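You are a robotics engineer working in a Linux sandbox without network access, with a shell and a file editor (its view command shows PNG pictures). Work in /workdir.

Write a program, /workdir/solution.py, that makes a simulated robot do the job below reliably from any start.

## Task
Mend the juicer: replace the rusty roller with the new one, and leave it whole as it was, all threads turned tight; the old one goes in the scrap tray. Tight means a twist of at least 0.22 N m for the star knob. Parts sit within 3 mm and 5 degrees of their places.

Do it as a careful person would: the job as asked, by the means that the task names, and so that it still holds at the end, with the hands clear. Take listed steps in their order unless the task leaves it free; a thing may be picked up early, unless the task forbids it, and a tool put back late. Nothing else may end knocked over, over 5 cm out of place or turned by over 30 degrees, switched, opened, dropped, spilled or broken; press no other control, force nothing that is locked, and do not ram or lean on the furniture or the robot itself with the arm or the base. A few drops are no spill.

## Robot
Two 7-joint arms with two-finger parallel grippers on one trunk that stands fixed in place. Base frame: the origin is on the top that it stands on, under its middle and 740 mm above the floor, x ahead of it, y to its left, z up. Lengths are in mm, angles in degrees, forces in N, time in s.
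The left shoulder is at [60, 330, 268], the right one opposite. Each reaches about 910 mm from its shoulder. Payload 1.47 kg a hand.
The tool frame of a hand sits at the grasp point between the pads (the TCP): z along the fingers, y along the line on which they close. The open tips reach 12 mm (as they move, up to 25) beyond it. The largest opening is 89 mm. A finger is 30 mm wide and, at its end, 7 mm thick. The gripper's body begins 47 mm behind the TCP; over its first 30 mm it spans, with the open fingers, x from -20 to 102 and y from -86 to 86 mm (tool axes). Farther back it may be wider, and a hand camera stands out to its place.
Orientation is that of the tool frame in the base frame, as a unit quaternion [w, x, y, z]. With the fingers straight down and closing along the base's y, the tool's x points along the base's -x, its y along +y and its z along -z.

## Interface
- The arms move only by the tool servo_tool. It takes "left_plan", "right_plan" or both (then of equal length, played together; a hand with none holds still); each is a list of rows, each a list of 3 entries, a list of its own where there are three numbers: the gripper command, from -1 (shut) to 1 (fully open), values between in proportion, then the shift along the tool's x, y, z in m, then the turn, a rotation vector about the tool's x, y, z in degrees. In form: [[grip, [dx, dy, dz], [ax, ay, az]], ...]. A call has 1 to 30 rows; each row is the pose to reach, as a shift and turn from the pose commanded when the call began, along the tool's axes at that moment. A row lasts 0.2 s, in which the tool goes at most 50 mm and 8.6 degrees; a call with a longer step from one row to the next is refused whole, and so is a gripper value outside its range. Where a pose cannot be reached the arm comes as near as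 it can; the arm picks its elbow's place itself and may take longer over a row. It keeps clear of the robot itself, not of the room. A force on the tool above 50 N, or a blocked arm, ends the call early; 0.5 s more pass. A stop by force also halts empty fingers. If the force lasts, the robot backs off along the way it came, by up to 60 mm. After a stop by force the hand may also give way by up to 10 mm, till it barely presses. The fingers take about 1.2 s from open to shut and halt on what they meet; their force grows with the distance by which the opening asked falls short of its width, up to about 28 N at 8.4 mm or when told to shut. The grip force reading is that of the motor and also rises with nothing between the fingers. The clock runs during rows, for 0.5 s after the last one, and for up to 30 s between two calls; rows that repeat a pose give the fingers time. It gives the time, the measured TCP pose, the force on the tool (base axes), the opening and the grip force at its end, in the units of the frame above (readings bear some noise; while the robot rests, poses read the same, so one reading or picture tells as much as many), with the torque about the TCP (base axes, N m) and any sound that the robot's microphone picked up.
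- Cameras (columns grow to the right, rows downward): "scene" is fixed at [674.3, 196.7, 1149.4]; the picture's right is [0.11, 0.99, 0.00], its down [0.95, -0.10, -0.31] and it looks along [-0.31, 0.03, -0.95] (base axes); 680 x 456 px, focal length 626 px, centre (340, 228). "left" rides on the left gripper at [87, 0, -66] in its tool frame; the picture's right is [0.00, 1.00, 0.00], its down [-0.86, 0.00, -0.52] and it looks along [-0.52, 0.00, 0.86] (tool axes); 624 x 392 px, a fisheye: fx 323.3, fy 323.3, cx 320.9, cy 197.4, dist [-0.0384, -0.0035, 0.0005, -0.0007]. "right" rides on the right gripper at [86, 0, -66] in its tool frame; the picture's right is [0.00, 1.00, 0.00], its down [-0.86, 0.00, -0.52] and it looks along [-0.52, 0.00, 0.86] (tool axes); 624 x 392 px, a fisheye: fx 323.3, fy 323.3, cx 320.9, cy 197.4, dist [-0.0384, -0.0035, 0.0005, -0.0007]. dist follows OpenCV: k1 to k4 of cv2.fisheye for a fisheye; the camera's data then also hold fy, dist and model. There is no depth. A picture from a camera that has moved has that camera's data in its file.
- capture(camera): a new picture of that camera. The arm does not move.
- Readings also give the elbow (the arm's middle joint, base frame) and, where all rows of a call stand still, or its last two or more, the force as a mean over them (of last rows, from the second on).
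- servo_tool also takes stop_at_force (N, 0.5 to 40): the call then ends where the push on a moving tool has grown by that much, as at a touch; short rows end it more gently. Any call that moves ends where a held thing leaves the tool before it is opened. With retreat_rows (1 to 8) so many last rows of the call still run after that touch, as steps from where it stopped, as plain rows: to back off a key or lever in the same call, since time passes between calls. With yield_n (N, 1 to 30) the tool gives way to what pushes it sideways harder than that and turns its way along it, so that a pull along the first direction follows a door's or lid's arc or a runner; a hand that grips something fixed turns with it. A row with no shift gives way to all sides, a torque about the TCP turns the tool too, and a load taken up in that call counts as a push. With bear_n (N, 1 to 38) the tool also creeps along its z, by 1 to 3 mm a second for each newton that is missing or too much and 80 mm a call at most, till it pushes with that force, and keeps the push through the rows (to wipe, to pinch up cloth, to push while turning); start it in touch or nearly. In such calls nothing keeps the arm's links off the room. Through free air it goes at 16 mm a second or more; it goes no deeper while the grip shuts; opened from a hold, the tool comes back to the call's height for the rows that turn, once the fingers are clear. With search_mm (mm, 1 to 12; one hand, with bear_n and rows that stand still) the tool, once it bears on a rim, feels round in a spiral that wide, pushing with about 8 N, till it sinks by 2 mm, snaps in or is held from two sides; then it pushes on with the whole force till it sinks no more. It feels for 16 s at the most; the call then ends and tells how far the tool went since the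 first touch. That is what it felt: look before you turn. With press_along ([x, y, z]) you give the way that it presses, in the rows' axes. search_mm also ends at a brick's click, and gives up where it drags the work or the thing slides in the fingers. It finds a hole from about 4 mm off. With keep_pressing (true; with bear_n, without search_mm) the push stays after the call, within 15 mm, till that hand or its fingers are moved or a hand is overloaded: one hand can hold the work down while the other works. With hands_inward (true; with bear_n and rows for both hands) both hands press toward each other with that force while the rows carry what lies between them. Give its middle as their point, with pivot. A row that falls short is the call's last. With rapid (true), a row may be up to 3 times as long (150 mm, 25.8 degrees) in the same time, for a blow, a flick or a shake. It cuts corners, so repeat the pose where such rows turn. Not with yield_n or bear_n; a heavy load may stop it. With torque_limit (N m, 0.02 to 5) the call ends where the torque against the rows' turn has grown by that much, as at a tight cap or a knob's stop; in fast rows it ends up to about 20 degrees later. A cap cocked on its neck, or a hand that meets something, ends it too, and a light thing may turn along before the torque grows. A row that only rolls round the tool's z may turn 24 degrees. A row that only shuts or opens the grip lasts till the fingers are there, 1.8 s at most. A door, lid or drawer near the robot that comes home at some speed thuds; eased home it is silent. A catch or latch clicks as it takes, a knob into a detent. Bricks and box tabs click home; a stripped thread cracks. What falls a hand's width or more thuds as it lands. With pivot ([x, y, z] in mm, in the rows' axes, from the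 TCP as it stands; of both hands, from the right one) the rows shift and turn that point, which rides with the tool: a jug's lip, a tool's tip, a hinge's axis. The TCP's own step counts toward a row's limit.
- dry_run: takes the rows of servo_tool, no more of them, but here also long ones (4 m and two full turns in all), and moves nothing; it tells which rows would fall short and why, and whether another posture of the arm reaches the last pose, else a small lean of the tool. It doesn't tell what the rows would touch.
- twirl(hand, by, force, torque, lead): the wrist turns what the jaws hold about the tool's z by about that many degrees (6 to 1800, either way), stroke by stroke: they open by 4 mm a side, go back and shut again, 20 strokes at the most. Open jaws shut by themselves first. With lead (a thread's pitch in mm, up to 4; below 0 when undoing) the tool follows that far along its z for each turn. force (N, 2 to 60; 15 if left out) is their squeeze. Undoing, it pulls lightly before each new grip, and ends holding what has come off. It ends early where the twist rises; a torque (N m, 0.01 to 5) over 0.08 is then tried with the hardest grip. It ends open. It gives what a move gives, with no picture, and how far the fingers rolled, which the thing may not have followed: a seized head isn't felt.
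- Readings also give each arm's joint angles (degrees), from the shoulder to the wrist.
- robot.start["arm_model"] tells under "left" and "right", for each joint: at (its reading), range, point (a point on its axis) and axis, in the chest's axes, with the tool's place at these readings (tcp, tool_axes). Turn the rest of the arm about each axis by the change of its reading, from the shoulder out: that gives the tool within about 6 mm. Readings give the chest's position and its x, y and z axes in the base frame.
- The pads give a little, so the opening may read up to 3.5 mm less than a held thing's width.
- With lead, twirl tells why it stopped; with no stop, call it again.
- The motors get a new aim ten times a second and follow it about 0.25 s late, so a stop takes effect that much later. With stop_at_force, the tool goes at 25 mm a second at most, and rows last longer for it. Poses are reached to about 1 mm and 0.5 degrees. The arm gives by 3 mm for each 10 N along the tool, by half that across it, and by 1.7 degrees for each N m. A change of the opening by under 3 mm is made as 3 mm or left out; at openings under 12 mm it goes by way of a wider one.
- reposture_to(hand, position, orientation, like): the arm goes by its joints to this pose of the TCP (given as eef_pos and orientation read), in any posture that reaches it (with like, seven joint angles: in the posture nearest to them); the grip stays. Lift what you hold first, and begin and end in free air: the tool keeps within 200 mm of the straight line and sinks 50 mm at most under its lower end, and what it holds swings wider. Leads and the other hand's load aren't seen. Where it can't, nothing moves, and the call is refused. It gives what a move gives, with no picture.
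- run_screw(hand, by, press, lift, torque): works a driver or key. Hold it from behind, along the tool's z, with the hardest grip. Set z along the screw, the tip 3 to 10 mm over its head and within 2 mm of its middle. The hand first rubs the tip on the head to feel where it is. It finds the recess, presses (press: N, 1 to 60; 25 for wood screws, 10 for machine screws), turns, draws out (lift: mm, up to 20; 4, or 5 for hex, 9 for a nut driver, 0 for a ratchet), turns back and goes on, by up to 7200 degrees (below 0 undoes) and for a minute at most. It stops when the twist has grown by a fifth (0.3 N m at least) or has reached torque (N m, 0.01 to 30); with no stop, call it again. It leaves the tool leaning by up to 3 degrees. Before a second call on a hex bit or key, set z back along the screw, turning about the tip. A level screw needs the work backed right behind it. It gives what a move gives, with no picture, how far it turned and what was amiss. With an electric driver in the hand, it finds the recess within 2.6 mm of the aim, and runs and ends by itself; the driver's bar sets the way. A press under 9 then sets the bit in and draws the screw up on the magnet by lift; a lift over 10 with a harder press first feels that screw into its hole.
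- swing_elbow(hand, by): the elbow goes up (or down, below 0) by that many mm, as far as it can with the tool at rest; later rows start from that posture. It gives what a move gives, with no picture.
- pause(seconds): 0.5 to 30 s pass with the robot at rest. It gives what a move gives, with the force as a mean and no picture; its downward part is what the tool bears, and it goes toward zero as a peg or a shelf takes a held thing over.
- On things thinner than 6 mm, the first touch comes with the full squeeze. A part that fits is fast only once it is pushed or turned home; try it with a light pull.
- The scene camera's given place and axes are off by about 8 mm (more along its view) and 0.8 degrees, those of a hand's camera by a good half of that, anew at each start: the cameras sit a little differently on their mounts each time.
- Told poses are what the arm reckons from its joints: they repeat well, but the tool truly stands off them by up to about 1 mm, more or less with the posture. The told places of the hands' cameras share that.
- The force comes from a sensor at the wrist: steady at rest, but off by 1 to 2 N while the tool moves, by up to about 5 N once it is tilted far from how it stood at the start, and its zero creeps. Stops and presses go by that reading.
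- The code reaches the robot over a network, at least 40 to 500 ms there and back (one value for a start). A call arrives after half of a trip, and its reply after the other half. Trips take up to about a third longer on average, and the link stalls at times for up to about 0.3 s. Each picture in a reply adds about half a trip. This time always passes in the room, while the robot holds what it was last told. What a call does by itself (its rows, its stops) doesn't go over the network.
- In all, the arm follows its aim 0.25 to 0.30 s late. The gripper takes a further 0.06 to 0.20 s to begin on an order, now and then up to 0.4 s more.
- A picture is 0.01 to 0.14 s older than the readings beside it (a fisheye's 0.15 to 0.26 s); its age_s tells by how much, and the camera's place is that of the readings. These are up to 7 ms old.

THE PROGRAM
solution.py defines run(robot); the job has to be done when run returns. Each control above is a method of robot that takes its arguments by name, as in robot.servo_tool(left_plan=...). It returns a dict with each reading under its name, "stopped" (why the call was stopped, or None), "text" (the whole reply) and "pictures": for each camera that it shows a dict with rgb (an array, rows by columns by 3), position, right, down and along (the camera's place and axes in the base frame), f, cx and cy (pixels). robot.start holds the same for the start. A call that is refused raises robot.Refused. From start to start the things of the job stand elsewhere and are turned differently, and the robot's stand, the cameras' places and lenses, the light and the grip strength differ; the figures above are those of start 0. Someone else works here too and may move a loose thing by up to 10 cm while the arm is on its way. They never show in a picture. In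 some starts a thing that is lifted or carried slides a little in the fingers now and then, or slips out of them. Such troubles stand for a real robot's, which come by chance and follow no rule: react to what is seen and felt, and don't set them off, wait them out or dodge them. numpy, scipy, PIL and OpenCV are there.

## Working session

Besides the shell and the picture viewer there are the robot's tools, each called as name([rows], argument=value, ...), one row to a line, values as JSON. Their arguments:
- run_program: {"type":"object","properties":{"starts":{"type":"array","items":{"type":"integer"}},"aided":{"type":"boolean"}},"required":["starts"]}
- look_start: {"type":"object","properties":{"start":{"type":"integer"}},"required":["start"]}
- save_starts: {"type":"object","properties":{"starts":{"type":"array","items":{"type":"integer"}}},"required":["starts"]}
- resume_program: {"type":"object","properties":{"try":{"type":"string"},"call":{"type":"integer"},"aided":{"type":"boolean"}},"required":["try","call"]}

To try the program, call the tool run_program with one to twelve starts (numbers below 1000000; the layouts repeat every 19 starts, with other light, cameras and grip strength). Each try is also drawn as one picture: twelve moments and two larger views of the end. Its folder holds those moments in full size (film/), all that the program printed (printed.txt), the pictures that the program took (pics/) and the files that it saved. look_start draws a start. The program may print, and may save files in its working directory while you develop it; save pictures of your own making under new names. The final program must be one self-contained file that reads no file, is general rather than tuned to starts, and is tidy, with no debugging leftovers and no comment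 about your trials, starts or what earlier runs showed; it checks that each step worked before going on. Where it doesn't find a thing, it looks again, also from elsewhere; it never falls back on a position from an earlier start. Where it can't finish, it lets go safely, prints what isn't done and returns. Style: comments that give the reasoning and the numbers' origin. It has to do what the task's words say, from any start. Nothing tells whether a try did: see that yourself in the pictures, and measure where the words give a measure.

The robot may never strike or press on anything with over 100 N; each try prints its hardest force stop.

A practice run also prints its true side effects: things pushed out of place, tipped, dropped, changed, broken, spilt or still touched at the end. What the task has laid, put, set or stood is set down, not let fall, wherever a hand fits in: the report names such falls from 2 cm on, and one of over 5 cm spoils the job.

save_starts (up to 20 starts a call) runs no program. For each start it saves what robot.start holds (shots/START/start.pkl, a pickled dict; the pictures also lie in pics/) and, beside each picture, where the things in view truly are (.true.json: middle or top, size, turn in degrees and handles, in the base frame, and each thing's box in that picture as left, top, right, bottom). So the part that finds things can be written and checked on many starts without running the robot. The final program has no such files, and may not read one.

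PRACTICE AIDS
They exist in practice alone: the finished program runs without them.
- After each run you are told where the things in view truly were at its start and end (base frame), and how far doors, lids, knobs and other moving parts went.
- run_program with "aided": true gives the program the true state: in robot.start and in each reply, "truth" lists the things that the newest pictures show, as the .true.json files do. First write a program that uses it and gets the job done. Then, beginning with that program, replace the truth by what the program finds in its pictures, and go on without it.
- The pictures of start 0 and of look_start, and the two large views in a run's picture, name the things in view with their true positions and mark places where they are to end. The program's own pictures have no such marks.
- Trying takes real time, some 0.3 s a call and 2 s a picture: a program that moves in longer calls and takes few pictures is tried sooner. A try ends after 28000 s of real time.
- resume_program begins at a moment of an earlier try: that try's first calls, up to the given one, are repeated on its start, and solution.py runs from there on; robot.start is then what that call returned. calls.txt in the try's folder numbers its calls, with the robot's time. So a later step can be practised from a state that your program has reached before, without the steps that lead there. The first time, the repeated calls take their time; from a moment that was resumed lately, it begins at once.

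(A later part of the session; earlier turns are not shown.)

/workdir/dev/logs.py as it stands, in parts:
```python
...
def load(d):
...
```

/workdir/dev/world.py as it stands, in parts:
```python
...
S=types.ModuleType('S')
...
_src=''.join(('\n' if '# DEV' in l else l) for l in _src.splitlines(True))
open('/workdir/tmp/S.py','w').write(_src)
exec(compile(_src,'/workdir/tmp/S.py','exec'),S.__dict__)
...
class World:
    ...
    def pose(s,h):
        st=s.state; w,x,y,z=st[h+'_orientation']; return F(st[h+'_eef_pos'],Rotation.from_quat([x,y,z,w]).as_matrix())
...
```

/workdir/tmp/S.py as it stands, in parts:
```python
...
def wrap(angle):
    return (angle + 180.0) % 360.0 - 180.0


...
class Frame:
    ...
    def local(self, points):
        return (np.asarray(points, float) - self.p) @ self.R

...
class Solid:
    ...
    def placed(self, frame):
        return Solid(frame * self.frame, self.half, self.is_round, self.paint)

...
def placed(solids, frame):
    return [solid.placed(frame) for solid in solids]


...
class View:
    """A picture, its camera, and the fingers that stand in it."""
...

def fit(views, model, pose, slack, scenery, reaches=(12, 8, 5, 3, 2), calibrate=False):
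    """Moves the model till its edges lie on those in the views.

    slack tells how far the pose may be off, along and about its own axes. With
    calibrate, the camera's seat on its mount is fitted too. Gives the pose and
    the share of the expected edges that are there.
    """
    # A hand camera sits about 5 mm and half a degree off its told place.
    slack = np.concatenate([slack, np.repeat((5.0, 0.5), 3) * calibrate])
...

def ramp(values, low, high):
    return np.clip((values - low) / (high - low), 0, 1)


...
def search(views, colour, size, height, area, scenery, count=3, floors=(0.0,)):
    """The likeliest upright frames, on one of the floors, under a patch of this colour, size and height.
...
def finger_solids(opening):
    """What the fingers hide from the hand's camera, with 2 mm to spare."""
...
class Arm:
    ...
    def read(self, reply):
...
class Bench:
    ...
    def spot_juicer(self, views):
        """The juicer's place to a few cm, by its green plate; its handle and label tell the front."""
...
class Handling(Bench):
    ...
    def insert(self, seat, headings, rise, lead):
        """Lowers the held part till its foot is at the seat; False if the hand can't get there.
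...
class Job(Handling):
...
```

run_program(starts=[31,63,242,258,272,226,24,26,28,36,43,21], aided=true)

```text
start 31: the program ran to its end; ended at 857 s after 470 calls; force stops 0; side effects: none; picture: runs/030_start31/film.png
truly, at the start (base frame, mm): roller middle [318.0, 281.0, 82.0], turned -135.0 degrees; roller middle [67.0, 148.0, 62.0], turned 141.0 degrees; roller middle [330.0, 236.0, 82.0], turned -135.0 degrees; green cheek plate middle [316.0, 250.0, 145.0], turned -135.0 degrees; star knob middle [370.0, 314.0, 145.0], turned -135.0 degrees; star knob middle [252.0, 195.0, 145.0], turned -135.0 degrees; rusty roller middle [285.0, 248.0, 82.0], turned -135.0 degrees; cane scrap top [509.0, 424.0, 4.0], turned -135.0 degrees; scrap tray middle [509.0, 424.0, 18.0], turned -135.0 degrees; leaflet middle [600.0, 78.0, 133.0], turned -126.0 degrees
truly, at the end (base frame, mm): roller middle [318.0, 281.0, 82.0], turned -135.0 degrees; roller middle [285.0, 248.0, 82.0], turned -116.0 degrees; roller middle [330.0, 236.0, 82.0], turned -135.0 degrees; green cheek plate middle [316.0, 250.0, 145.0], turned -135.0 degrees; star knob middle [370.0, 314.0, 145.0], turned 83.0 degrees; star knob middle [252.0, 195.0, 145.0], turned 72.0 degrees; rusty roller middle [510.0, 427.0, 26.0], turned 134.0 degrees; cane scrap top [509.0, 424.0, 4.0], turned -135.0 degrees; scrap tray middle [509.0, 424.0, 18.0], turned -135.0 degrees; leaflet middle [600.0, 78.0, 133.0], turned -126.0 degrees
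The juicer is mended, and the rusty roller is in the scrap tray.

start 63: the program ran to its end; ended at 1000 s after 458 calls; force stops 0; side effects: none; picture: runs/030_start63/film.png
truly, at the start (base frame, mm): roller middle [285.0, -318.0, 82.0], turned -45.0 degrees; roller middle [396.0, -570.0, 62.0], turned -64.0 degrees; roller middle [330.0, -306.0, 82.0], turned -45.0 degrees; green cheek plate middle [316.0, -321.0, 145.0], turned -45.0 degrees; star knob middle [252.0, -266.0, 145.0], turned -45.0 degrees; star knob middle [371.0, -385.0, 145.0], turned -45.0 degrees; rusty roller middle [318.0, -352.0, 82.0], turned -45.0 degrees; cane scrap top [141.0, -127.0, 4.0], turned -45.0 degrees; scrap tray middle [141.0, -127.0, 18.0], turned -45.0 degrees; leaflet middle [611.0, -148.0, 133.0], turned -28.0 degrees
truly, at the end (base frame, mm): roller middle [285.0, -318.0, 82.0], turned -45.0 degrees; roller middle [319.0, -351.0, 82.0], turned -104.0 degrees; roller middle [330.0, -306.0, 82.0], turned -45.0 degrees; green cheek plate middle [316.0, -321.0, 145.0], turned -45.0 degrees; star knob middle [252.0, -266.0, 145.0], turned 163.0 degrees; star knob middle [371.0, -385.0, 145.0], turned 164.0 degrees; rusty roller middle [138.0, -122.0, 26.0], turned 45.0 degrees; cane scrap top [142.0, -128.0, 4.0], turned -45.0 degrees; scrap tray middle [142.0, -128.0, 18.0], turned -45.0 degrees
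The juicer is mended, and the rusty roller is in the scrap tray.

start 242: the program ran to its end; ended at 1059 s after 552 calls; force stops 0; side effects: none; picture: runs/030_start242/film.png
truly, at the start (base frame, mm): roller middle [285.0, -318.0, 82.0], turned -45.0 degrees; roller middle [210.0, -416.0, 62.0], turned -98.0 degrees; roller middle [330.0, -306.0, 82.0], turned -45.0 degrees; green cheek plate middle [316.0, -321.0, 145.0], turned -45.0 degrees; star knob middle [252.0, -266.0, 145.0], turned -45.0 degrees; star knob middle [370.0, -385.0, 145.0], turned -45.0 degrees; rusty roller middle [318.0, -352.0, 82.0], turned -45.0 degrees; cane scrap top [141.0, -127.0, 4.0], turned -45.0 degrees; leaflet middle [516.0, -65.0, 133.0], turned -27.0 degrees; scrap tray middle [141.0, -127.0, 18.0], turned -45.0 degrees
truly, at the end (base frame, mm): roller middle [285.0, -318.0, 82.0], turned -45.0 degrees; roller middle [319.0, -352.0, 82.0], turned 37.0 degrees; roller middle [330.0, -306.0, 82.0], turned -45.0 degrees; green cheek plate middle [316.0, -321.0, 145.0], turned -45.0 degrees; star knob middle [252.0, -266.0, 145.0], turned -118.0 degrees; star knob middle [370.0, -385.0, 145.0], turned 164.0 degrees; rusty roller middle [137.0, -123.0, 26.0], turned 45.0 degrees; cane scrap top [142.0, -128.0, 4.0], turned -45.0 degrees; scrap tray middle [142.0, -128.0, 18.0], turned -45.0 degrees; leaflet middle [516.0, -65.0, 133.0], turned -27.0 degrees
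The juicer is mended, and the rusty roller is in the scrap tray.

start 258: the program ran to its end; ended at 54 s after 28 calls; force stops 0; side effects: none; picture: runs/030_start258/film.png
truly, at the start (base frame, mm): roller middle [285.0, -318.0, 82.0], turned -45.0 degrees; roller middle [309.0, -538.0, 62.0], turned -86.0 degrees; roller middle [330.0, -306.0, 82.0], turned -45.0 degrees; green cheek plate middle [316.0, -321.0, 145.0], turned -45.0 degrees; star knob middle [252.0, -266.0, 145.0], turned -45.0 degrees; star knob middle [370.0, -385.0, 145.0], turned -45.0 degrees; rusty roller middle [318.0, -352.0, 82.0], turned -45.0 degrees; cane scrap top [141.0, -127.0, 4.0], turned -45.0 degrees; leaflet middle [424.0, -68.0, 133.0], turned -62.0 degrees; scrap tray middle [141.0, -127.0, 18.0], turned -45.0 degrees
truly, at the end (base frame, mm): roller middle [285.0, -318.0, 82.0], turned -45.0 degrees; roller middle [309.0, -538.0, 62.0], turned -86.0 degrees; roller middle [330.0, -306.0, 82.0], turned -45.0 degrees; green cheek plate middle [316.0, -321.0, 145.0], turned -45.0 degrees; star knob middle [252.0, -266.0, 145.0], turned -45.0 degrees; star knob middle [370.0, -385.0, 145.0], turned -45.0 degrees; rusty roller middle [318.0, -352.0, 82.0], turned -45.0 degrees; cane scrap top [141.0, -127.0, 4.0], turned -45.0 degrees
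Stopped, because a move through free air ended early (stopped in row 4 (left hand): the arm was blocked (hand on something outside); the commanded pose is now the measured one). Not done: finding the juicer and its parts; taking off the first star knob; taking off the second star knob; lifting off the cheek plate; putting the rusty roller in the scrap tray; fitting the new roller; putting the cheek plate back; tightening the first star knob; tightening the second star knob; seeing that the rusty roller is still in the tray.

start 272: the program ran to its end; ended at 921 s after 441 calls; force stops 0; side effects: none; picture: runs/030_start272/film.png
truly, at the start (base frame, mm): roller middle [285.0, -318.0, 82.0], turned -45.0 degrees; roller middle [396.0, -570.0, 62.0], turned -64.0 degrees; roller middle [330.0, -306.0, 82.0], turned -45.0 degrees; green cheek plate middle [316.0, -321.0, 145.0], turned -45.0 degrees; star knob middle [252.0, -266.0, 145.0], turned -45.0 degrees; star knob middle [370.0, -385.0, 145.0], turned -45.0 degrees; rusty roller middle [318.0, -352.0, 82.0], turned -45.0 degrees; cane scrap top [141.0, -127.0, 4.0], turned -45.0 degrees; scrap tray middle [141.0, -127.0, 18.0], turned -45.0 degrees
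truly, at the end (base frame, mm): roller middle [285.0, -318.0, 82.0], turned -45.0 degrees; roller middle [319.0, -352.0, 82.0], turned -103.0 degrees; roller middle [330.0, -306.0, 82.0], turned -45.0 degrees; green cheek plate middle [316.0, -321.0, 145.0], turned -45.0 degrees; star knob middle [252.0, -266.0, 145.0], turned -130.0 degrees; star knob middle [370.0, -385.0, 145.0], turned 160.0 degrees; rusty roller middle [136.0, -122.0, 26.0], turned 45.0 degrees; cane scrap top [142.0, -127.0, 4.0], turned -45.0 degrees; scrap tray middle [142.0, -127.0, 18.0], turned -45.0 degrees
The juicer is mended, and the rusty roller is in the scrap tray.

start 226: the program ran to its end; ended at 933 s after 465 calls; force stops 0; side effects: none; picture: runs/030_start226/film.png
truly, at the start (base frame, mm): roller middle [318.0, 281.0, 82.0], turned -135.0 degrees; roller middle [147.0, 185.0, 22.0], turned 26.0 degrees; roller middle [330.0, 236.0, 82.0], turned -135.0 degrees; green cheek plate middle [316.0, 250.0, 145.0], turned -135.0 degrees; star knob middle [370.0, 314.0, 145.0], turned -135.0 degrees; star knob middle [252.0, 195.0, 145.0], turned -135.0 degrees; rusty roller middle [285.0, 248.0, 82.0], turned -135.0 degrees; cane scrap top [509.0, 424.0, 4.0], turned -135.0 degrees; scrap tray middle [509.0, 424.0, 18.0], turned -135.0 degrees
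truly, at the end (base frame, mm): roller middle [318.0, 281.0, 82.0], turned -135.0 degrees; roller middle [285.0, 248.0, 82.0], turned 131.0 degrees; roller middle [330.0, 236.0, 82.0], turned -135.0 degrees; green cheek plate middle [316.0, 250.0, 145.0], turned -134.0 degrees; star knob middle [370.0, 314.0, 145.0], turned 54.0 degrees; star knob middle [252.0, 195.0, 145.0], turned 78.0 degrees; rusty roller middle [504.0, 421.0, 26.0], turned -46.0 degrees; cane scrap top [510.0, 425.0, 4.0], turned -135.0 degrees; scrap tray middle [510.0, 425.0, 18.0], turned -135.0 degrees; leaflet middle [608.0, 140.0, 133.0], turned -115.0 degrees
The juicer is mended, and the rusty roller is in the scrap tray.

start 24: the program ran to its end; ended at 909 s after 503 calls; force stops 0; side effects: none; picture: runs/030_start24/film.png
truly, at the start (base frame, mm): roller middle [285.0, -318.0, 82.0], turned -45.0 degrees; roller middle [435.0, -395.0, 41.0], turned -27.0 degrees; roller middle [330.0, -306.0, 82.0], turned -45.0 degrees; green cheek plate middle [316.0, -321.0, 145.0], turned -45.0 degrees; star knob middle [252.0, -266.0, 145.0], turned -45.0 degrees; star knob middle [370.0, -385.0, 145.0], turned -45.0 degrees; rusty roller middle [318.0, -352.0, 82.0], turned -45.0 degrees; cane scrap top [141.0, -127.0, 4.0], turned -45.0 degrees; leaflet middle [615.0, -177.0, 133.0], turned -24.0 degrees
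truly, at the end (base frame, mm): roller middle [285.0, -318.0, 82.0], turned -45.0 degrees; roller middle [318.0, -352.0, 82.0], turned 88.0 degrees; roller middle [330.0, -306.0, 82.0], turned -45.0 degrees; green cheek plate middle [316.0, -320.0, 145.0], turned -45.0 degrees; star knob middle [252.0, -266.0, 145.0], turned 177.0 degrees; star knob middle [370.0, -385.0, 145.0], turned 168.0 degrees; rusty roller middle [138.0, -122.0, 26.0], turned 45.0 degrees; cane scrap top [142.0, -127.0, 4.0], turned -45.0 degrees; scrap tray middle [142.0, -127.0, 18.0], turned -45.0 degrees
The juicer is mended, and the rusty roller is in the scrap tray.

start 26: the program ran to its end; ended at 942 s after 494 calls; force stops 0; side effects: none; picture: runs/030_start26/film.png
truly, at the start (base frame, mm): roller middle [247.0, 281.0, 82.0], turned -135.0 degrees; roller middle [184.0, 5.0, 22.0], turned -139.0 degrees; roller middle [259.0, 235.0, 82.0], turned -135.0 degrees; green cheek plate middle [245.0, 250.0, 145.0], turned -135.0 degrees; star knob middle [300.0, 314.0, 145.0], turned -135.0 degrees; star knob middle [181.0, 195.0, 145.0], turned -135.0 degrees; rusty roller middle [214.0, 248.0, 82.0], turned -135.0 degrees; cane scrap top [438.0, 424.0, 4.0], turned -135.0 degrees; leaflet middle [448.0, 19.0, 133.0], turned -143.0 degrees; scrap tray middle [438.0, 424.0, 18.0], turned -135.0 degrees
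truly, at the end (base frame, mm): roller middle [247.0, 281.0, 82.0], turned -135.0 degrees; roller middle [214.0, 247.0, 82.0], turned -64.0 degrees; roller middle [259.0, 236.0, 82.0], turned -135.0 degrees; green cheek plate middle [245.0, 250.0, 145.0], turned -135.0 degrees; star knob middle [300.0, 314.0, 145.0], turned 86.0 degrees; star knob middle [181.0, 195.0, 145.0], turned 80.0 degrees; rusty roller middle [435.0, 426.0, 26.0], turned 135.0 degrees; cane scrap top [438.0, 424.0, 4.0], turned -135.0 degrees; scrap tray middle [438.0, 424.0, 18.0], turned -135.0 degrees; leaflet middle [450.0, 20.0, 133.0], turned -143.0 degrees
The juicer is mended, and the rusty roller is in the scrap tray.

start 28: the program ran to its end; ended at 1043 s after 469 calls; force stops 0; side effects: none; picture: runs/030_start28/film.png
truly, at the start (base frame, mm): roller middle [285.0, -318.0, 82.0], turned -45.0 degrees; roller middle [499.0, -583.0, 22.0], turned 173.0 degrees; roller middle [330.0, -306.0, 82.0], turned -45.0 degrees; green cheek plate middle [316.0, -321.0, 145.0], turned -45.0 degrees; star knob middle [252.0, -266.0, 145.0], turned -45.0 degrees; star knob middle [370.0, -385.0, 145.0], turned -45.0 degrees; rusty roller middle [318.0, -352.0, 82.0], turned -45.0 degrees; cane scrap top [141.0, -127.0, 4.0], turned -45.0 degrees; leaflet middle [537.0, -71.0, 133.0], turned -28.0 degrees
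truly, at the end (base frame, mm): roller middle [284.0, -318.0, 82.0], turned -45.0 degrees; roller middle [317.0, -352.0, 82.0], turned -19.0 degrees; roller middle [330.0, -306.0, 82.0], turned -45.0 degrees; green cheek plate middle [316.0, -321.0, 145.0], turned -45.0 degrees; star knob middle [252.0, -266.0, 145.0], turned 175.0 degrees; star knob middle [370.0, -385.0, 145.0], turned 166.0 degrees; rusty roller middle [136.0, -121.0, 26.0], turned 45.0 degrees; cane scrap top [142.0, -128.0, 4.0], turned -45.0 degrees; scrap tray middle [142.0, -128.0, 18.0], turned -45.0 degrees; leaflet middle [537.0, -71.0, 133.0], turned -28.0 degrees
The juicer is mended, and the rusty roller is in the scrap tray.

start 36: the program ran to its end; ended at 897 s after 450 calls; force stops 0; side effects: none; picture: runs/030_start36/film.png
truly, at the start (base frame, mm): roller middle [318.0, 281.0, 82.0], turned -135.0 degrees; roller middle [147.0, 185.0, 22.0], turned 26.0 degrees; roller middle [330.0, 236.0, 82.0], turned -135.0 degrees; green cheek plate middle [316.0, 250.0, 145.0], turned -135.0 degrees; star knob middle [370.0, 314.0, 145.0], turned -135.0 degrees; star knob middle [252.0, 195.0, 145.0], turned -135.0 degrees; rusty roller middle [285.0, 248.0, 82.0], turned -135.0 degrees; cane scrap top [509.0, 424.0, 4.0], turned -135.0 degrees; scrap tray middle [509.0, 424.0, 18.0], turned -135.0 degrees; leaflet middle [608.0, 140.0, 133.0], turned -115.0 degrees
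truly, at the end (base frame, mm): roller middle [318.0, 281.0, 82.0], turned -135.0 degrees; roller middle [285.0, 248.0, 82.0], turned 134.0 degrees; roller middle [330.0, 236.0, 82.0], turned -135.0 degrees; green cheek plate middle [316.0, 250.0, 145.0], turned -135.0 degrees; star knob middle [370.0, 314.0, 145.0], turned 87.0 degrees; star knob middle [252.0, 195.0, 145.0], turned 78.0 degrees; rusty roller middle [502.0, 420.0, 26.0], turned -46.0 degrees; cane scrap top [509.0, 425.0, 4.0], turned -135.0 degrees; scrap tray middle [509.0, 425.0, 18.0], turned -135.0 degrees; leaflet middle [608.0, 140.0, 133.0], turned -115.0 degrees
The juicer is mended, and the rusty roller is in the scrap tray.

start 43: the program ran to its end; ended at 973 s after 492 calls; force stops 0; side effects: none; picture: runs/030_start43/film.png
truly, at the start (base frame, mm): roller middle [285.0, -318.0, 82.0], turned -45.0 degrees; roller middle [435.0, -395.0, 41.0], turned -27.0 degrees; roller middle [330.0, -306.0, 82.0], turned -45.0 degrees; green cheek plate middle [316.0, -321.0, 145.0], turned -45.0 degrees; star knob middle [252.0, -266.0, 145.0], turned -45.0 degrees; star knob middle [370.0, -385.0, 145.0], turned -45.0 degrees; rusty roller middle [318.0, -352.0, 82.0], turned -45.0 degrees; cane scrap top [141.0, -127.0, 4.0], turned -45.0 degrees; leaflet middle [615.0, -177.0, 133.0], turned -24.0 degrees
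truly, at the end (base frame, mm): roller middle [284.0, -318.0, 82.0], turned -45.0 degrees; roller middle [318.0, -352.0, 82.0], turned 130.0 degrees; roller middle [330.0, -306.0, 82.0], turned -45.0 degrees; green cheek plate middle [316.0, -321.0, 145.0], turned -45.0 degrees; star knob middle [252.0, -266.0, 145.0], turned 169.0 degrees; star knob middle [370.0, -385.0, 145.0], turned 167.0 degrees; rusty roller middle [134.0, -124.0, 26.0], turned 45.0 degrees; cane scrap top [142.0, -127.0, 4.0], turned -45.0 degrees; scrap tray middle [142.0, -127.0, 18.0], turned -45.0 degrees
The juicer is mended, and the rusty roller is in the scrap tray.

start 21: the program ran to its end; ended at 949 s after 444 calls; force stops 0; side effects: none; picture: runs/030_start21/film.png
truly, at the start (base frame, mm): roller middle [318.0, 281.0, 82.0], turned -135.0 degrees; roller middle [105.0, 10.0, 62.0], turned 22.0 degrees; roller middle [330.0, 235.0, 82.0], turned -135.0 degrees; green cheek plate middle [316.0, 250.0, 145.0], turned -135.0 degrees; star knob middle [371.0, 314.0, 145.0], turned -135.0 degrees; star knob middle [252.0, 195.0, 145.0], turned -135.0 degrees; rusty roller middle [285.0, 248.0, 82.0], turned -135.0 degrees; cane scrap top [509.0, 424.0, 4.0], turned -135.0 degrees; leaflet middle [540.0, 46.0, 133.0], turned -132.0 degrees; scrap tray middle [509.0, 424.0, 18.0], turned -135.0 degrees
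truly, at the end (base frame, mm): roller middle [318.0, 281.0, 82.0], turned -135.0 degrees; roller middle [285.0, 247.0, 82.0], turned -180.0 degrees; roller middle [330.0, 236.0, 82.0], turned -135.0 degrees; green cheek plate middle [315.0, 250.0, 145.0], turned -135.0 degrees; star knob middle [371.0, 314.0, 145.0], turned 85.0 degrees; star knob middle [252.0, 195.0, 145.0], turned 74.0 degrees; rusty roller middle [509.0, 429.0, 26.0], turned 135.0 degrees; cane scrap top [509.0, 424.0, 4.0], turned -135.0 degrees; scrap tray middle [509.0, 424.0, 18.0], turned -135.0 degrees; leaflet middle [540.0, 46.0, 133.0], turned -132.0 degrees
The juicer is mended, and the rusty roller is in the scrap tray.
```

```bash
cd /workdir && cat dev/tr.sh dev/st.sh dev/trc.sh; ls runs/030_start258 runs/030_start258/pics; cat runs/030_start258/calls.txt | cut -c1-200; cat runs/030_start258/printed.txt | cut -c1-250 | head -40
```

```text
#!/bin/bash
# tr.sh RUN : trace without the robot calls
grep -v '^  #' /workdir/runs/$1/trace.txt | grep -v '^stroke' | sed -e 's/array//g' -e 's/np.float64//g' | tr -s ' ' | cut -c1-${W:-210}
#!/bin/bash
# st.sh RUN 'from regex' 'to regex'
/workdir/dev/tr.sh $1 | awk -v a="$2" -v b="$3" '$0~a{p=1} p&&b!=""&&$0~b{exit} p' | sed -e 's/\[ /[/g' -e 's/ \]/]/g' -e 's/ ,/,/g' -e 's/\([0-9]\.[0-9][0-9]\)[0-9]*/\1/g' -e 's/^locate //' | uniq
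#!/bin/bash
# trc.sh RUN from to : calls in a range
awk -v a=$2 -v b=$3 '/^  #/{n=substr($1,2)+0} n>=a&&n<=b' /workdir/runs/$1/trace.txt | sed -e 's/ q=\[[^]]*\]//' -e "s/{'stop_at_force': \([0-9.]*\)}/f\1/" -e 's/array//g' -e 's/np.float64//g' -e 's/stopped in row \([0-9]*\) ([a-z]* hand)/\1/' | tr -s ' ' | cut -c1-${W:-230}
runs/030_start258:
calls.txt
film
film.png
log.pkl
pics
printed.txt
solution.py
trace.txt

runs/030_start258/pics:
000_left.json
000_left.png
000_right.json
000_right.png
000_scene.json
000_scene.png
1 2.0 s dry_run
2 6.8 s servo_tool
3 8.4 s servo_tool
4 10.7 s dry_run
5 12.3 s servo_tool
6 13.8 s servo_tool
7 16.1 s dry_run
8 17.9 s servo_tool
9 19.4 s servo_tool
10 21.5 s dry_run
11 23.4 s servo_tool
12 25.0 s servo_tool
13 27.1 s dry_run
14 28.7 s servo_tool
15 30.2 s servo_tool
16 32.3 s dry_run
17 34.0 s servo_tool
18 35.5 s servo_tool
19 37.7 s dry_run
20 39.3 s servo_tool
21 41.0 s servo_tool
22 43.3 s dry_run
23 45.0 s servo_tool
24 46.5 s servo_tool
25 48.7 s dry_run
26 50.5 s servo_tool
27 52.3 s servo_tool
28 54.0 s servo_tool
Stopped, because a move through free air ended early (stopped in row 4 (left hand): the arm was blocked (hand on something outside); the commanded pose is now the measured one). Not done: finding the juicer and its parts; taking off the first star kn
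```

View /workdir/runs/030_start258/film.png

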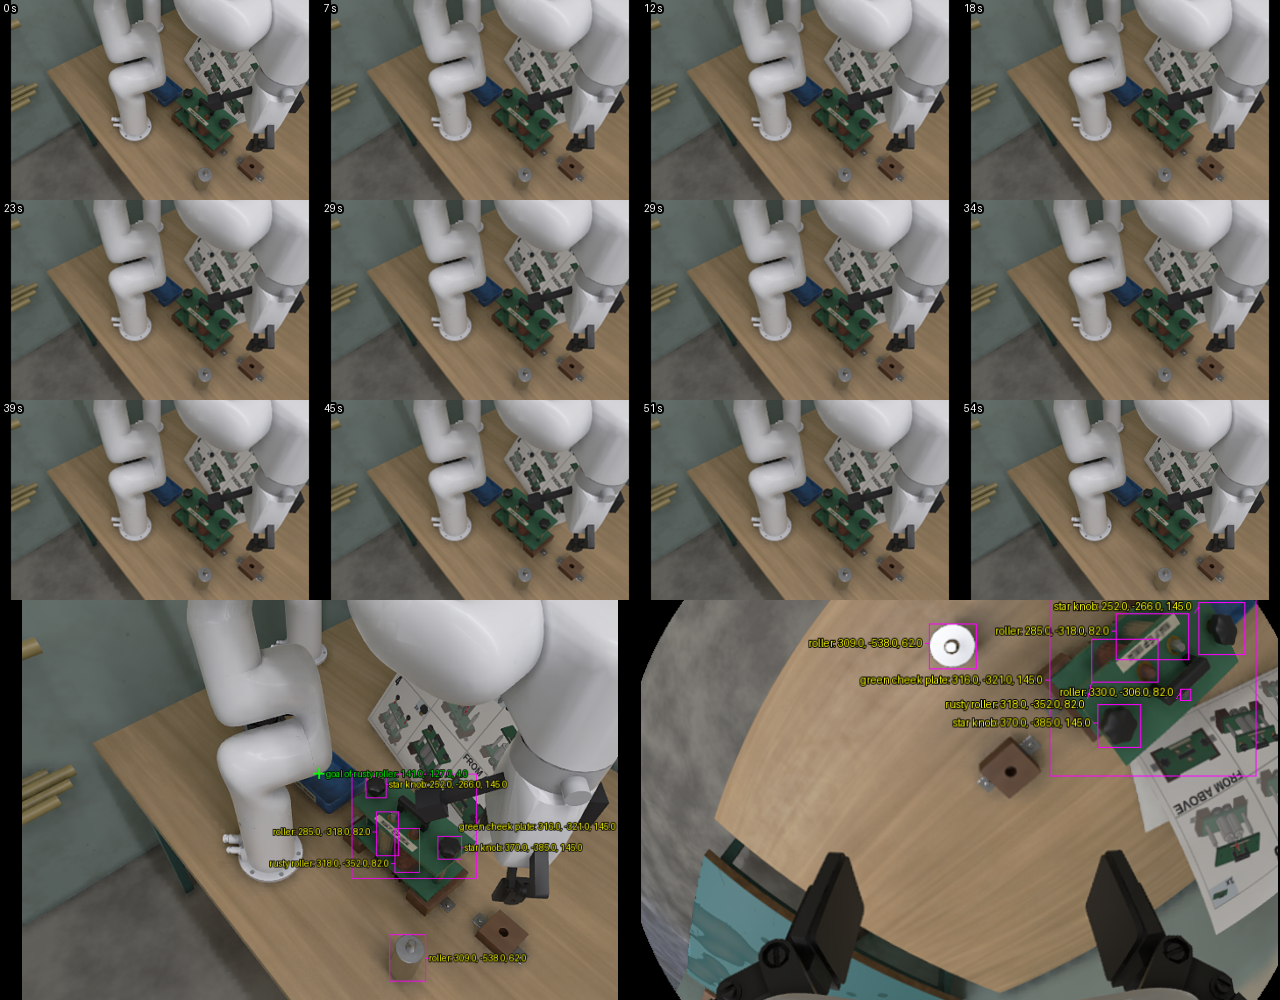

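```bash
cd /workdir && head -12 runs/030_start258/trace.txt | cut -c1-330; tail -5 runs/030_start258/trace.txt | cut -c1-330; python3 - <<'EOF'
import cv2,numpy as np
ims=[cv2.imread(f'runs/030_start258/pics/000_{c}.png') for c in ('scene','left','right')]
H=456
ims=[cv2.copyMakeBorder(i,0,H-i.shape[0],0,0,0) for i in ims]
cv2.imwrite('tmp/a.png',cv2.resize(np.hstack(ims),None,fx=0.8,fy=0.8,interpolation=cv2.INTER_AREA))
EOF
```

```text
STEP finding the juicer and its parts
  #2  t=6.8 survey/find_juicer/travel/move l n=20  p=[389.9 210.9 399.7] h=-57.1 ti=0.2 F=[-0.1 -0.1  0.1] T=[ 0.01 -0.02 -0.01] op=88.8 gf=0.0 q=[ 21 -23  -1 111   0  92 -37] STOP stopped in row 20 (left hand): the arm was bl
TROUBLE a move through free air ended early (stopped in row 20 (left hand): the arm was blocked; the commanded pose is now the measured one) ['survey', 'find_juicer', 'travel', 'move']
  #3  t=8.4 recover/feel l n=6 {'stop_at_force': 25.0} p=[386.6 209.7 401.7] h=-57.4 ti=-0.5 F=[0.1 0.  0.2] T=[-0.01  0.01  0.  ] op=88.8 gf=0.0 q=[ 21 -23  -1 110   0  93 -37] STOP stopped in row 4 (left hand): the arm was blo
  #5  t=12.3 survey/find_juicer/travel/move l n=11  p=[383.  223.2 396. ] h=-48.1 ti=-1.3 F=[ 0.2 -0.5  0.2] T=[ 0.06  0.03 -0.01] op=88.8 gf=0.1 q=[ 19 -24   0 112  -1  93 -29] STOP stopped in row 4 (left hand): the arm was blo
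TROUBLE a move through free air ended early (stopped in row 4 (left hand): the arm was blocked (hand on something outside); the commanded pose is now the measured one) ['survey', 'find_juicer', 'travel', 'move']
  #6  t=13.8 recover/feel l n=6 {'stop_at_force': 25.0} p=[381.2 222.1 397.5] h=-48.4 ti=-1.8 F=[ 0.2 -0.2  0.1] T=[ 0.02  0.03 -0.01] op=88.8 gf=0.0 q=[ 19 -24   0 112  -1  94 -29] STOP stopped in row 3 (left hand): the arm was blo
  #8  t=17.9 survey/find_juicer/travel/move l n=10  p=[377.5 231.7 394.6] h=-40.5 ti=-2.5 F=[ 0.5 -0.2  0.1] T=[0.02 0.07 0.  ] op=88.8 gf=0.1 q=[ 17 -24   1 113  -1  94 -23] STOP stopped in row 4 (left hand): the arm was blo
TROUBLE a move through free air ended early (stopped in row 4 (left hand): the arm was blocked (hand on something outside); the commanded pose is now the measured one) ['survey', 'find_juicer', 'travel', 'move']
  #9  t=19.4 recover/feel l n=6 {'stop_at_force': 25.0} p=[375.3 230.8 395.7] h=-40.7 ti=-3.2 F=[ 0.2 -0.2 -0.1] T=[0.03 0.04 0.  ] op=88.8 gf=0.0 q=[ 17 -24   1 112  -1  95 -23] STOP stopped in row 3 (left hand): the arm was blo
  #11  t=23.4 survey/find_juicer/travel/move l n=9  p=[372.9 233.7 395.3] h=-36.2 ti=-3.7 F=[ 0.   0.1 -0.1] T=[-0.01  0.    0.  ] op=88.8 gf=0.1 q=[ 16 -24   1 112  -1  95 -19] STOP stopped in row 4 (left hand): the arm was blo
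TROUBLE a move through free air ended early (stopped in row 4 (left hand): the arm was blocked; the commanded pose is now the measured one) ['survey', 'find_juicer', 'travel', 'move']
  #26  t=50.5 survey/find_juicer/travel/move l n=7  p=[356.4 244.4 394.2] h=-23.5 ti=-7.3 F=[ 0.  -0.1 -0.1] T=[0.01 0.02 0.  ] op=88.8 gf=0.1 q=[ 13 -25   3 112   0 100  -8] STOP stopped in row 4 (left hand): the arm was blo
TROUBLE a move through free air ended early (stopped in row 4 (left hand): the arm was blocked (hand on something outside); the commanded pose is now the measured one) ['survey', 'find_juicer', 'travel', 'move']
  #27  t=52.3 give_up/recover/feel l n=6 {'stop_at_force': 25.0} p=[352.9 243.6 395.4] h=-23.9 ti=-8.0 F=[0.3 0.  0.1] T=[-0.02  0.06 -0.01] op=88.8 gf=0.0 q=[ 13 -25   3 112   0 101  -8] STOP stopped in row 3 (left hand): the arm was blo
  #28  t=54.0 give_up/recover/feel l n=6 {'stop_at_force': 25.0} p=[349.  242.1 398.1] h=-24.1 ti=-9.0 F=[ 0.3  0.1 -0.6] T=[-0.01  0.06 -0.01] op=88.8 gf=0.0 q=[ 13 -24   3 111   0 102  -8] STOP stopped in row 4 (left hand): the arm was blo
GAVE UP a move through free air ended early (stopped in row 4 (left hand): the arm was blocked (hand on something outside); the commanded pose is now the measured one)
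```

View /workdir/tmp/a.png

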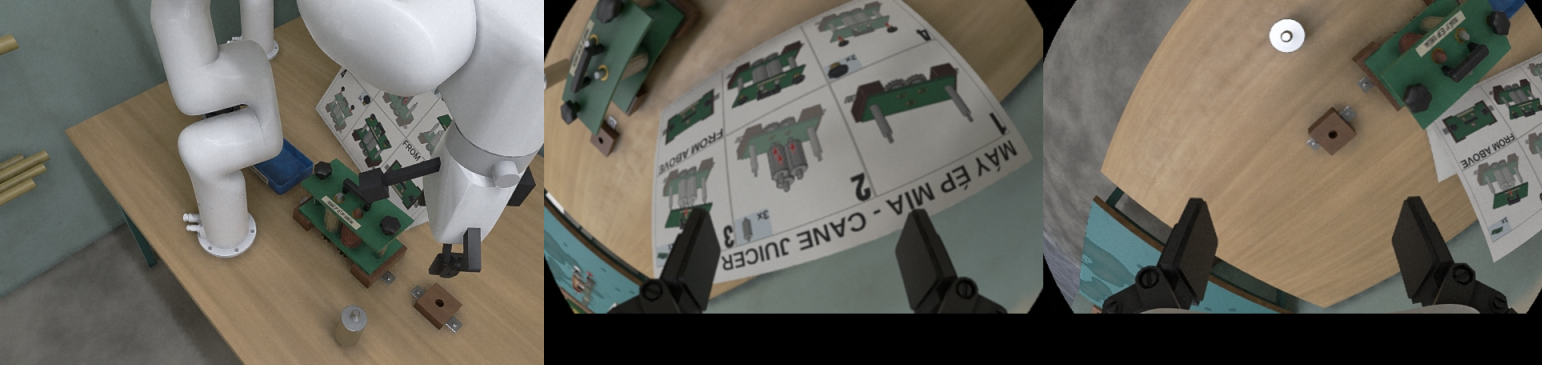

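```bash
cd /workdir && cat > dev/coarse.py <<'EOF'
"""coarse search on all saved starts: candidates and their shares"""
import sys,os,time; sys.path.insert(0,'/workdir/dev')
import world as Wd, numpy as np
from world import S,F,World
src=open('/workdir/tmp/S.py').read(); i=src.index('def fit(views'); exec(src[i:src.index('def ramp')],S.__dict__)
real=S.fit
ids=[int(a) for a in sys.argv[2:]] or sorted(map(int,os.listdir('shots')))[int(sys.argv[1])::2]
for i in ids:
    W=World(i,i); job=S.Job(W); P=W.start['pictures']
    views=[S.View(P['scene'])]+[S.View(P[a.hand],None,S.placed(S.finger_solids(a.opening),a.pose)) for a in job.arms]
    log=[]
    def fit(v,m,g,*a,**k):
        r=real(v,m,g,*a,**k); log.append((views.index(v[0]) if len(v)==1 else -1,W.J.local(g.p)[:2].round(),round(S.wrap(g.yaw-W.J.yaw)),W.J.local(r[0].p)[:2].round(),round(S.wrap(r[0].yaw-W.J.yaw),1),round(float(r[1]),2))); return r
    S.fit=fit; t=time.time(); pose=job.spot_juicer(views)
    err=pose and (np.linalg.norm(pose.p-W.J.p).round(),round(S.wrap(pose.yaw-W.J.yaw),1))
    good=[l for l in log if abs(l[4])<20 and np.linalg.norm(l[3])<50]; bad=[l for l in log if not any(l is g for g in good)]
    print(i,i%19,err and tuple(map(float,err)),'good',[l[5] for l in good],'bad',max([l[5] for l in bad],default=0),f'{time.time()-t:.1f}s',flush=True)
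    if sys.argv[2:]: print(*log,sep='\n')
EOF
python3 dev/coarse.py 0 258 242 | cut -c1-200; (python3 dev/coarse.py 0 > tmp/o1.txt & python3 dev/coarse.py 1 > tmp/o2.txt; wait); cat tmp/o1.txt tmp/o2.txt | sort -n | awk '{print}' | cut -c1-90 | paste - - | column -t -s$'\t' | cut -c1-170
```

```text
258 11 None good [] bad 0.25 1.8s
(0, array([ 17., -25.]), -159, array([ 17., -30.]), -162.0, 0.17)
(1, array([ 17., -25.]), -159, array([ 18., -29.]), -142.6, 0.12)
(2, array([ 17., -25.]), -159, array([ -0., -25.]), -164.5, 0.15)
(0, array([ 21., -37.]), 21, array([ 21., -43.]), 27.3, 0.23)
(1, array([ 21., -37.]), 21, array([ 11., -34.]), 32.4, 0.14)
(2, array([ 21., -37.]), 21, array([  4., -37.]), 24.0, 0.25)
(0, array([-45.,   7.]), 111, array([-55.,   9.]), 121.1, 0.1)
(1, array([-45.,   7.]), 111, array([-51.,  -8.]), 97.0, 0.07)
(2, array([-45.,   7.]), 111, array([-53.,  26.]), 105.7, 0.08)
(0, array([-57.,   2.]), -69, array([-69.,   0.]), -78.5, 0.12)
(1, array([-57.,   2.]), -69, array([-58.,  -7.]), -85.9, 0.1)
(2, array([-57.,   2.]), -69, array([-50., -21.]), -73.6, 0.11)
(0, array([73., 10.]), 105, array([56., 13.]), 103.2, 0.09)
(1, array([73., 10.]), 105, array([68., 16.]), 110.8, 0.08)
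(2, array([73., 10.]), 105, array([68., 24.]), 105.8, 0.06)
(0, array([61.,  7.]), -75, array([49.,  6.]), -76.0, 0.15)
(1, array([61.,  7.]), -75, array([41., 29.]), -60.9, 0.07)
(2, array([61.,  7.]), -75, array([60., 11.]), -73.6, 0.05)
242 14 (45.0, 1.2) good [0.57, 0.17] bad 0.35 0.6s
(0, array([-47.,  24.]), -177, array([-40.,  23.]), -179.3, 0.35)
(1, array([-47.,  24.]), -177, array([-54.,  18.]), 179.6, 0.16)
(2, array([-47.,  24.]), -177, array([-45.,  11.]), -179.1, 0.21)
(0, array([-46.,  11.]), 3, array([-44.,   9.]), 1.2, 0.57)
(1, array([-46.,  11.]), 3, array([-53.,   4.]), 0.2, 0.25)
(2, array([-46.,  11.]), 3, array([-45.,  -6.]), 13.7, 0.17)bash: column: command not found
```

```bash
cd /workdir && cat tmp/o1.txt tmp/o2.txt | sort -n | tr -d ',()' | awk '{e=$3+0; if ($3=="None" || e>14 || $4>2 || $4<-2) print}' | cut -c1-100; cat tmp/o1.txt tmp/o2.txt | wc -l; python3 - <<'EOF'
import re,numpy as np
L=open('/workdir/tmp/o1.txt').read().splitlines()+open('/workdir/tmp/o2.txt').read().splitlines()
g=[max(eval(re.search(r'good (\[.*?\])',l).group(1)) or [0]) for l in L]; b=[float(re.search(r'bad ([\d.]+)',l).group(1)) for l in L]
print(np.percentile(g,[0,2,5,10,25,50]),np.percentile(b,[50,75,90,100]), sorted(np.round(np.array(g)-b,2))[:12])
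EOF
```

```text
6 6 16.0 -1.0 good [0.76 0.59 0.54] bad 0.52 0.7s
28 9 16.0 -0.4 good [0.74 0.65 0.63] bad 0.57 0.7s
201 11 35.0 1.4 good [0.77 0.45 0.35] bad 0.38 0.7s
242 14 45.0 1.2 good [0.57 0.17] bad 0.35 0.7s
243 15 15.0 -0.9 good [0.65 0.75 0.79] bad 0.44 0.7s
258 11 None good [] bad 0.25 1.9s
265 18 18.0 0.3 good [0.63 0.2 0.2] bad 0.43 0.7s
118
[0.     0.6402 0.7185 0.747  0.7825 0.84  ] [0.53  0.56  0.602 0.91 ] [np.float64(-0.25), np.float64(-0.02), np.float64(0.0), np.float64(0.05), np.float64(0.09), np.float64(0.15), np.float64(0.17), np.float64(0.18), np.float64(0.2), np.float64(0.22), np.float64(0.22), np.float64(0.22)]
```

```bash
cd /workdir && cat dev/rec.py; cat tmp/o1.txt tmp/o2.txt | awk '{b=$(NF-1); if (b>0.61) print}' | head; dev/st.sh 030_start26 STEP "" | grep -v "^on\|^true\|^grip\|^in hand" | cut -c1-190 | head -70
```

```text
# ---- development recorder (not part of the final program) ----
import pickle as _pickle, time as _time, traceback as _tb
np.set_printoptions(precision=2, suppress=True, linewidth=170)
_LOG=open('trace.txt','w')
def dbg(*a): print(*a,file=_LOG,flush=True)
class Recorder:
    def __init__(s, robot):
        s._r=robot; s.start=robot.start; s.Refused=robot.Refused; s.n=0; s.f=open('log.pkl','wb'); s.truth=robot.start.get('truth')
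        s.tag=''; s.t=0; s._dump('start',{},robot.start)
    def _dump(s,name,k,rep):
        rep=dict(rep); 
        if rep.get('pictures'):
            rep['pictures']={c:{**{a:b for a,b in p.items() if a!='rgb'},'png':cv2.imencode('.png',p['rgb'])[1].tobytes()} for c,p in rep['pictures'].items()}
        _pickle.dump((name,k,rep,getattr(s,'tag','')),s.f); s.f.flush()
    def __getattr__(s,name):
        fn=getattr(s._r,name)
        def call(**k):
            s.n+=1
            rep=fn(**k)
            if rep.get('truth'): s.truth=rep['truth']
            s._dump(name,k,rep)
            st=[f.name for f in _tb.extract_stack()[:-1] if f.name not in('call','play','order','insist','<lambda>','run','<module>','_run','main','_run_code','_run_module_as_main')][-4:]
            h='left' if 'left_plan' in k or k.get('hand')=='left' else 'right'
            if h+'_eef_pos' in rep and name!='dry_run':
                s.t=rep['t']
                w,x,y,z=rep[h+'_orientation']; P=Frame(rep[h+'_eef_pos'],Rotation.from_quat([x,y,z,w]).as_matrix())
                o={a:b for a,b in k.items() if not a.endswith('_plan') and a!='hand'}
                dbg(f"  #{s.n} {'' if name=='servo_tool' else name} t={rep['t']:.1f} {'/'.join(st)} {h[0]} n={len(k.get(h+'_plan',[]))} {o or ''} p={P.p} h={heading_of(P):.1f} ti={tilt_of(P):.1f} F={np.array(rep.get(h+'_mean force',rep[h+'_ft_force']))} T={np.array(rep[h+'_wrist_torque'])} op={rep[h+'_opening']} gf={rep[h+'_grasp_force']} q={np.round(rep[h+'_joint angles']).astype(int)}"+(f" STOP {rep['stopped'][:45]}" if rep['stopped'] else '')+(' SHORT' if 'out of reach' in rep['text'] else '')+''.join(' SOUND '+l for l in rep['text'].split('\n') if 'sound' in l.lower() or 'heard' in l.lower()))
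            elif name=='dry_run':
                if 'fall short' in rep['text']: dbg(f"  #{s.n} dry {rep['text'][:260]!r}")
            else: dbg(f"  #{s.n} {name} {k} {'/'.join(st)}")
            return rep
        return call
def _mid(part): return {'star knob':(0,0,14),'cheek plate':(0,6.5,22)}.get(part.name,(0,0,0))
def _near(job,p): return min([t for t in job.robot.truth if 'centre' in t],key=lambda t:np.linalg.norm(t['centre']-p))
def dbg_held(job):
    if not job.robot.start.get('truth'): return
    arm,part=job.arm,job.held; mid=_mid(part); t=_near(job,arm.pose(part.grip(mid)))
    dbg('   held err',arm.pose.local(t['centre'])-part.grip(mid),'tilt',t['tilt'],'slant',round(slant(part.grip),1))
def dbg_err(job,part,pose):
    if not job.robot.start.get('truth') or pose is None or not part.handled: return ''
    p=pose(_mid(part)); t=_near(job,p); return f"err {(p-t['centre']).round(1)} {t['name'][:6]} tilt {t['tilt']}"
44 6 (4.0, -0.3) good [0.89, 0.44, 0.74] bad 0.66 0.7s
88 12 (6.0, 0.1) good [0.33, 0.78, 0.76] bad 0.63 0.7s
246 18 (7.0, -1.2) good [0.55, 0.82, 0.96] bad 0.78 0.7s
250 3 (9.0, 0.3) good [0.87, 0.82] bad 0.64 0.7s
256 9 (4.0, 0.4) good [0.82, 0.62, 0.88] bad 0.65 0.7s
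7 7 (6.0, -0.3) good [0.72, 0.57, 0.92] bad 0.87 0.6s
19 0 (4.0, -0.9) good [0.91, 0.68, 0.0] bad 0.66 0.5s
205 15 (5.0, -0.8) good [0.81, 0.67, 0.87] bad 0.89 0.6s
209 0 (11.0, -0.4) good [0.9, 0.7, 0.91] bad 0.91 0.6s
227 18 (14.0, 0.0) good [0.67, 0.84, 0.9] bad 0.81 0.6s
STEP finding the juicer and its parts
juicer [240.35 254.91 0.] -135.04 0.76 8 [-1.88 -2.83 6.] [0.17 0.62 0.19] coarse off [-0.68 -2.76 0.]
rust [0.24, -0.04, -0.02]
leaflet 8 4 [0.78, 0.78, 0.11, 0.06] (([6.89, 220.17, 0.]), ([0., 0., 1.]), -7.5) None 
scrap tray 8 3 [0.72, 0.33, 0.31] (([-262.54, 19.72, 0.]), ([0., 0., 1.]), 0.0) None 
block 8 1 [0.81] (([220.2, 19.96, 0.]), ([0., 0., 1.]), 0.3) None 
new roller 8 19 [0.75, 0.65, 0.64, 0.64, 0.56] (([216.73, 136.07, 22.]), ([-0.07, -1., 0.]), -166.2) None err [-0.9 0.5 -0.] roller tilt 90
STEP taking off the first star knob
star knob 1 1 [0.81] (([-83.79, 0.01, 131.]), ([0., 0., 1.]), 60.5) 0.2 err [-0.3 0.1 -0.] star k tilt 0
star knob 1 1 [0.8] (([-83.96, -0.06, 131.]), ([0., 0., 1.]), 60.0) 0.2 err [-0.3 0.3 -0.] star k tilt 0
 held err [-0.38 0.14 -1.] tilt 0 slant 0.2
parked star knob -0.59 [-8.28 -0.2]
star knob 1 4 [0.6, 0.59, 0.0, 0.0] (([-180.3, 160.72, -0.]), ([0., 0., 1.]), 42.4) 0.2 err [-0.5 -0.4 0.] star k tilt 0
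STEP taking off the second star knob
star knob 1 1 [0.88] (([84.05, 0.33, 131.]), ([0., 0., 1.]), 0.7) 0.3 err [0.1 0.3 -0.] star k tilt 0
star knob 1 1 [0.88] (([84.01, 0.27, 131.]), ([0., 0., 1.]), -1.0) 0.1 err [0.1 0.4 -0.] star k tilt 0
 held err [-0.37 -0.27 -0.6] tilt 0 slant 0.1
parked star knob -0.50 [-130.56 -0.08]
star knob 1 2 [0.75, 0.74] (([340.41, -160.09, 0.]), ([0., 0., 1.]), 147.4) 0.1 err [0.3 0.7 0.] star k tilt 0
STEP lifting off the cheek plate
cheek plate 1 1 [0.87] (([-0., 0.06, 123.]), ([0., 0., 1.]), 0.0) 0.1 err [-0. 0.3 -0.] green tilt 0
cheek plate 1 1 [0.82] (([0.29, 0.19, 123.]), ([0., 0., 1.]), 0.1) 0.3 err [-0.1 -0. -0.] green tilt 0
 held err [0.1 0.09 -0.] tilt 0 slant 0.1
parked cheek plate 0.50 [-315.03 -0.15]
cheek plate 1 5 [0.9, 0.34, 0.24, 0.06, 0.05] (([-199.91, -180.48, 0.]), ([0., 0., 1.]), 0.1) 0.5 err [-0.1 -0.7 -0.] green tilt 0
STEP putting the rusty roller in the scrap tray
scrap tray 2 4 [0.59, 0.58, 0.3, 0.26] (([-258.62, 16.87, 0.]), ([0., 0., 1.]), 0.1) 4.8 
rusty roller 1 1 [0.89] (([23.52, -13.58, 82.]), ([0., 0., 1.]), -30.0) 0.0 err [0.1 -0.1 -0.] rusty tilt 0
rusty roller 1 1 [0.74] (([24.08, -14.1, 82.]), ([0., 0., 1.]), -30.0) 0.8 err [-0.7 -0.1 -0.] rusty tilt 0
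 held err [0.66 -0.07 -0.12] tilt 0 slant 10.1
scrap tray 1 1 [0.82] (([-260.55, 19.69, 0.]), ([0., 0., 1.]), -0.1) 3.4 
tray touch -4.34 [-134.96 30.] 17
swung [0.3 2.5 1.9] [1.1 0.98 2.28]
scrap tray 2 4 [0.6, 0.6, 0.31, 0.16] (([-258.74, 16.74, 0.]), ([0., 0., 1.]), 0.0) 3.5 
rusty roller 2 21 [0.95, 0.95, 0.94, 0.81, 0.81] (([-259.53, 16.68, 26.]), ([-1., -0., 0.]), 90.3) 3.2 err [0.8 0.5 0.] rusty tilt 90
STEP fitting the new roller
new roller 1 4 [0.66, 0.66, 0.25, 0.18] (([216.65, 135.9, 22.]), ([-0.07, -1., 0.]), -171.3) 0.2 err [-1. 0.7 -0.] roller tilt 90
new roller 1 4 [0.76, 0.38, 0.2, 0.16] (([216.69, 136.02, 22.]), ([-0.07, -1., 0.]), -173.0) 0.1 err [-0.9 0.5 -0.] roller tilt 90
 held err [0.85 -0.12 0.6] tilt 90 slant 54.8
 held err [0.41 -0.25 0.57] tilt 180 slant 54.8
 held err [-0.13 -0.01 0.62] tilt 180 slant 54.8
depth 1.77 [-0.21 0.33 1.77]
new roller 1 4 [0.85, 0.54, 0.33, 0.22] (([219.76, 18.75, 65.]), ([0., 0., 1.]), 135.0) 1.3 err [0.1 1.4 -1.] roller tilt 180
new roller 1 4 [0.73, 0.49, 0.28, 0.19] (([219.66, 18.67, 65.]), ([0., 0., 1.]), 134.9) 0.1 err [0.1 1.5 -1.] roller tilt 180
 held err [1.38 -0.66 -1.32] tilt 180 slant 12.1
 held err [-0.27 -0.14 0.36] tilt 178 slant 13.6
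 held err [-0.21 -0.12 -0.13] tilt 180 slant 13.6
depth 0.41 [0.28 0.04 0.42]
new roller 1 1 [0.64] (([24.45, -12.88, 82.]), ([0., 0., 1.]), -30.0) 1.3 err [-0. -0.3 -0.] roller tilt 180
STEP putting the cheek plate back
cheek plate 1 5 [0.91, 0.91, 0.05, 0.05, 0.02] (([-199.81, -180.22, 0.]), ([0., 0., 1.]), 0.0) 0.3 err [0. -1. -0.] green tilt 0
cheek plate 1 5 [0.86, 0.86, 0.05, 0.05, 0.02] (([-199.87, -180.36, 0.]), ([0., 0., 1.]), 0.1) 0.2 err [-0. -0.8 -0.] green tilt 0
 held err [0.61 -0.82 0.] tilt 0 slant -0.1
 held err [0.1 0.59 0.48] tilt 0 slant -0.1
 held err [0.03 0.09 0.12] tilt 0 slant -0.1
depth -0.06 [-0.29 0.02 -0.07]
cheek plate 1 1 [0.86] (([-0.08, 0.43, 123.]), ([0., 0., 1.]), -0.1) 0.4 err [0.3 0.1 -0.] green tilt 0
STEP tightening the first star knob
star knob 1 4 [0.6, 0.58, 0.0, 0.0] (([-179.9, 160.56, 0.]), ([0., 0., 1.]), 163.2) 0.4 err [-0.9 -0.6 0.] star k tilt 0
star knob 1 4 [0.67, 0.67, 0.0, 0.0] (([-180.6, 160.83, 0.]), ([0., 0., 1.]), -137.8) 0.7 err [-0.2 -0.3 0.] star k tilt 0
 held err [0.17 0.14 0.] tilt 1 slant 0.0
 held err [-0.33 0.45 0.14] tilt 0 slant 0.0
 held err [0.37 0.34 0.86] tilt 1 slant 0.0
depth 1.46 [-0.18 -0.43 1.46]
star knob 1 1 [0.74] (([-83.62, -0.25, 137.]), ([0., 0., 1.]), 168.2) 0.4 err [-0.7 0.2 -1.] star k tilt 0
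star knob 1 1 [0.59] (([-83.37, -0.56, 137.]), ([0., 0., 1.]), -133.2) 0.4 err [-1. 0.2 -1.] star k tilt 0
twirl the twist at the wrist rose to the torque asked for 0 270 26.11 17.49
star knob 1 1 [0.79] (([-84.06, 0.03, 131.]), ([0., 0., 1.]), 161.5) 0.1 err [-0.1 0.3 -0.] star k tilt 0
STEP tightening the second star knob
star knob 1 2 [0.8, 0.79] (([340.39, -160.01, 0.]), ([0., 0., 1.]), -153.2) 0.1 err [0.4 0.7 0.] star k tilt 0
```

```bash
cd /workdir && cat > dev/moved.py <<'EOF'
"""when did things that shouldn't move, move?  usage: moved.py RUN..."""
import pickle,sys,numpy as np
for run in sys.argv[1:]:
    f=open(f'/workdir/runs/{run}/log.pkl','rb'); last={}; n=-1
    while True:
        try: name,k,rep,tag=pickle.load(f)
        except EOFError: break
        n+=1
        for t in rep.get('truth') or []:
            if t['name'] in('leaflet','scrap tray'):
                p=np.array(t['centre'],float)
                if t['name'] in last and np.linalg.norm(p-last[t['name']][0])>1.5: print(run,t['name'],last[t['name']],'->',p,n)
                last[t['name']]=(p,n)
EOF
python3 dev/moved.py $(ls runs | grep ^030_)
```

```text
030_start26 leaflet (array([448.,  19., 133.]), 256) -> [450.  20. 133.] 257
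```

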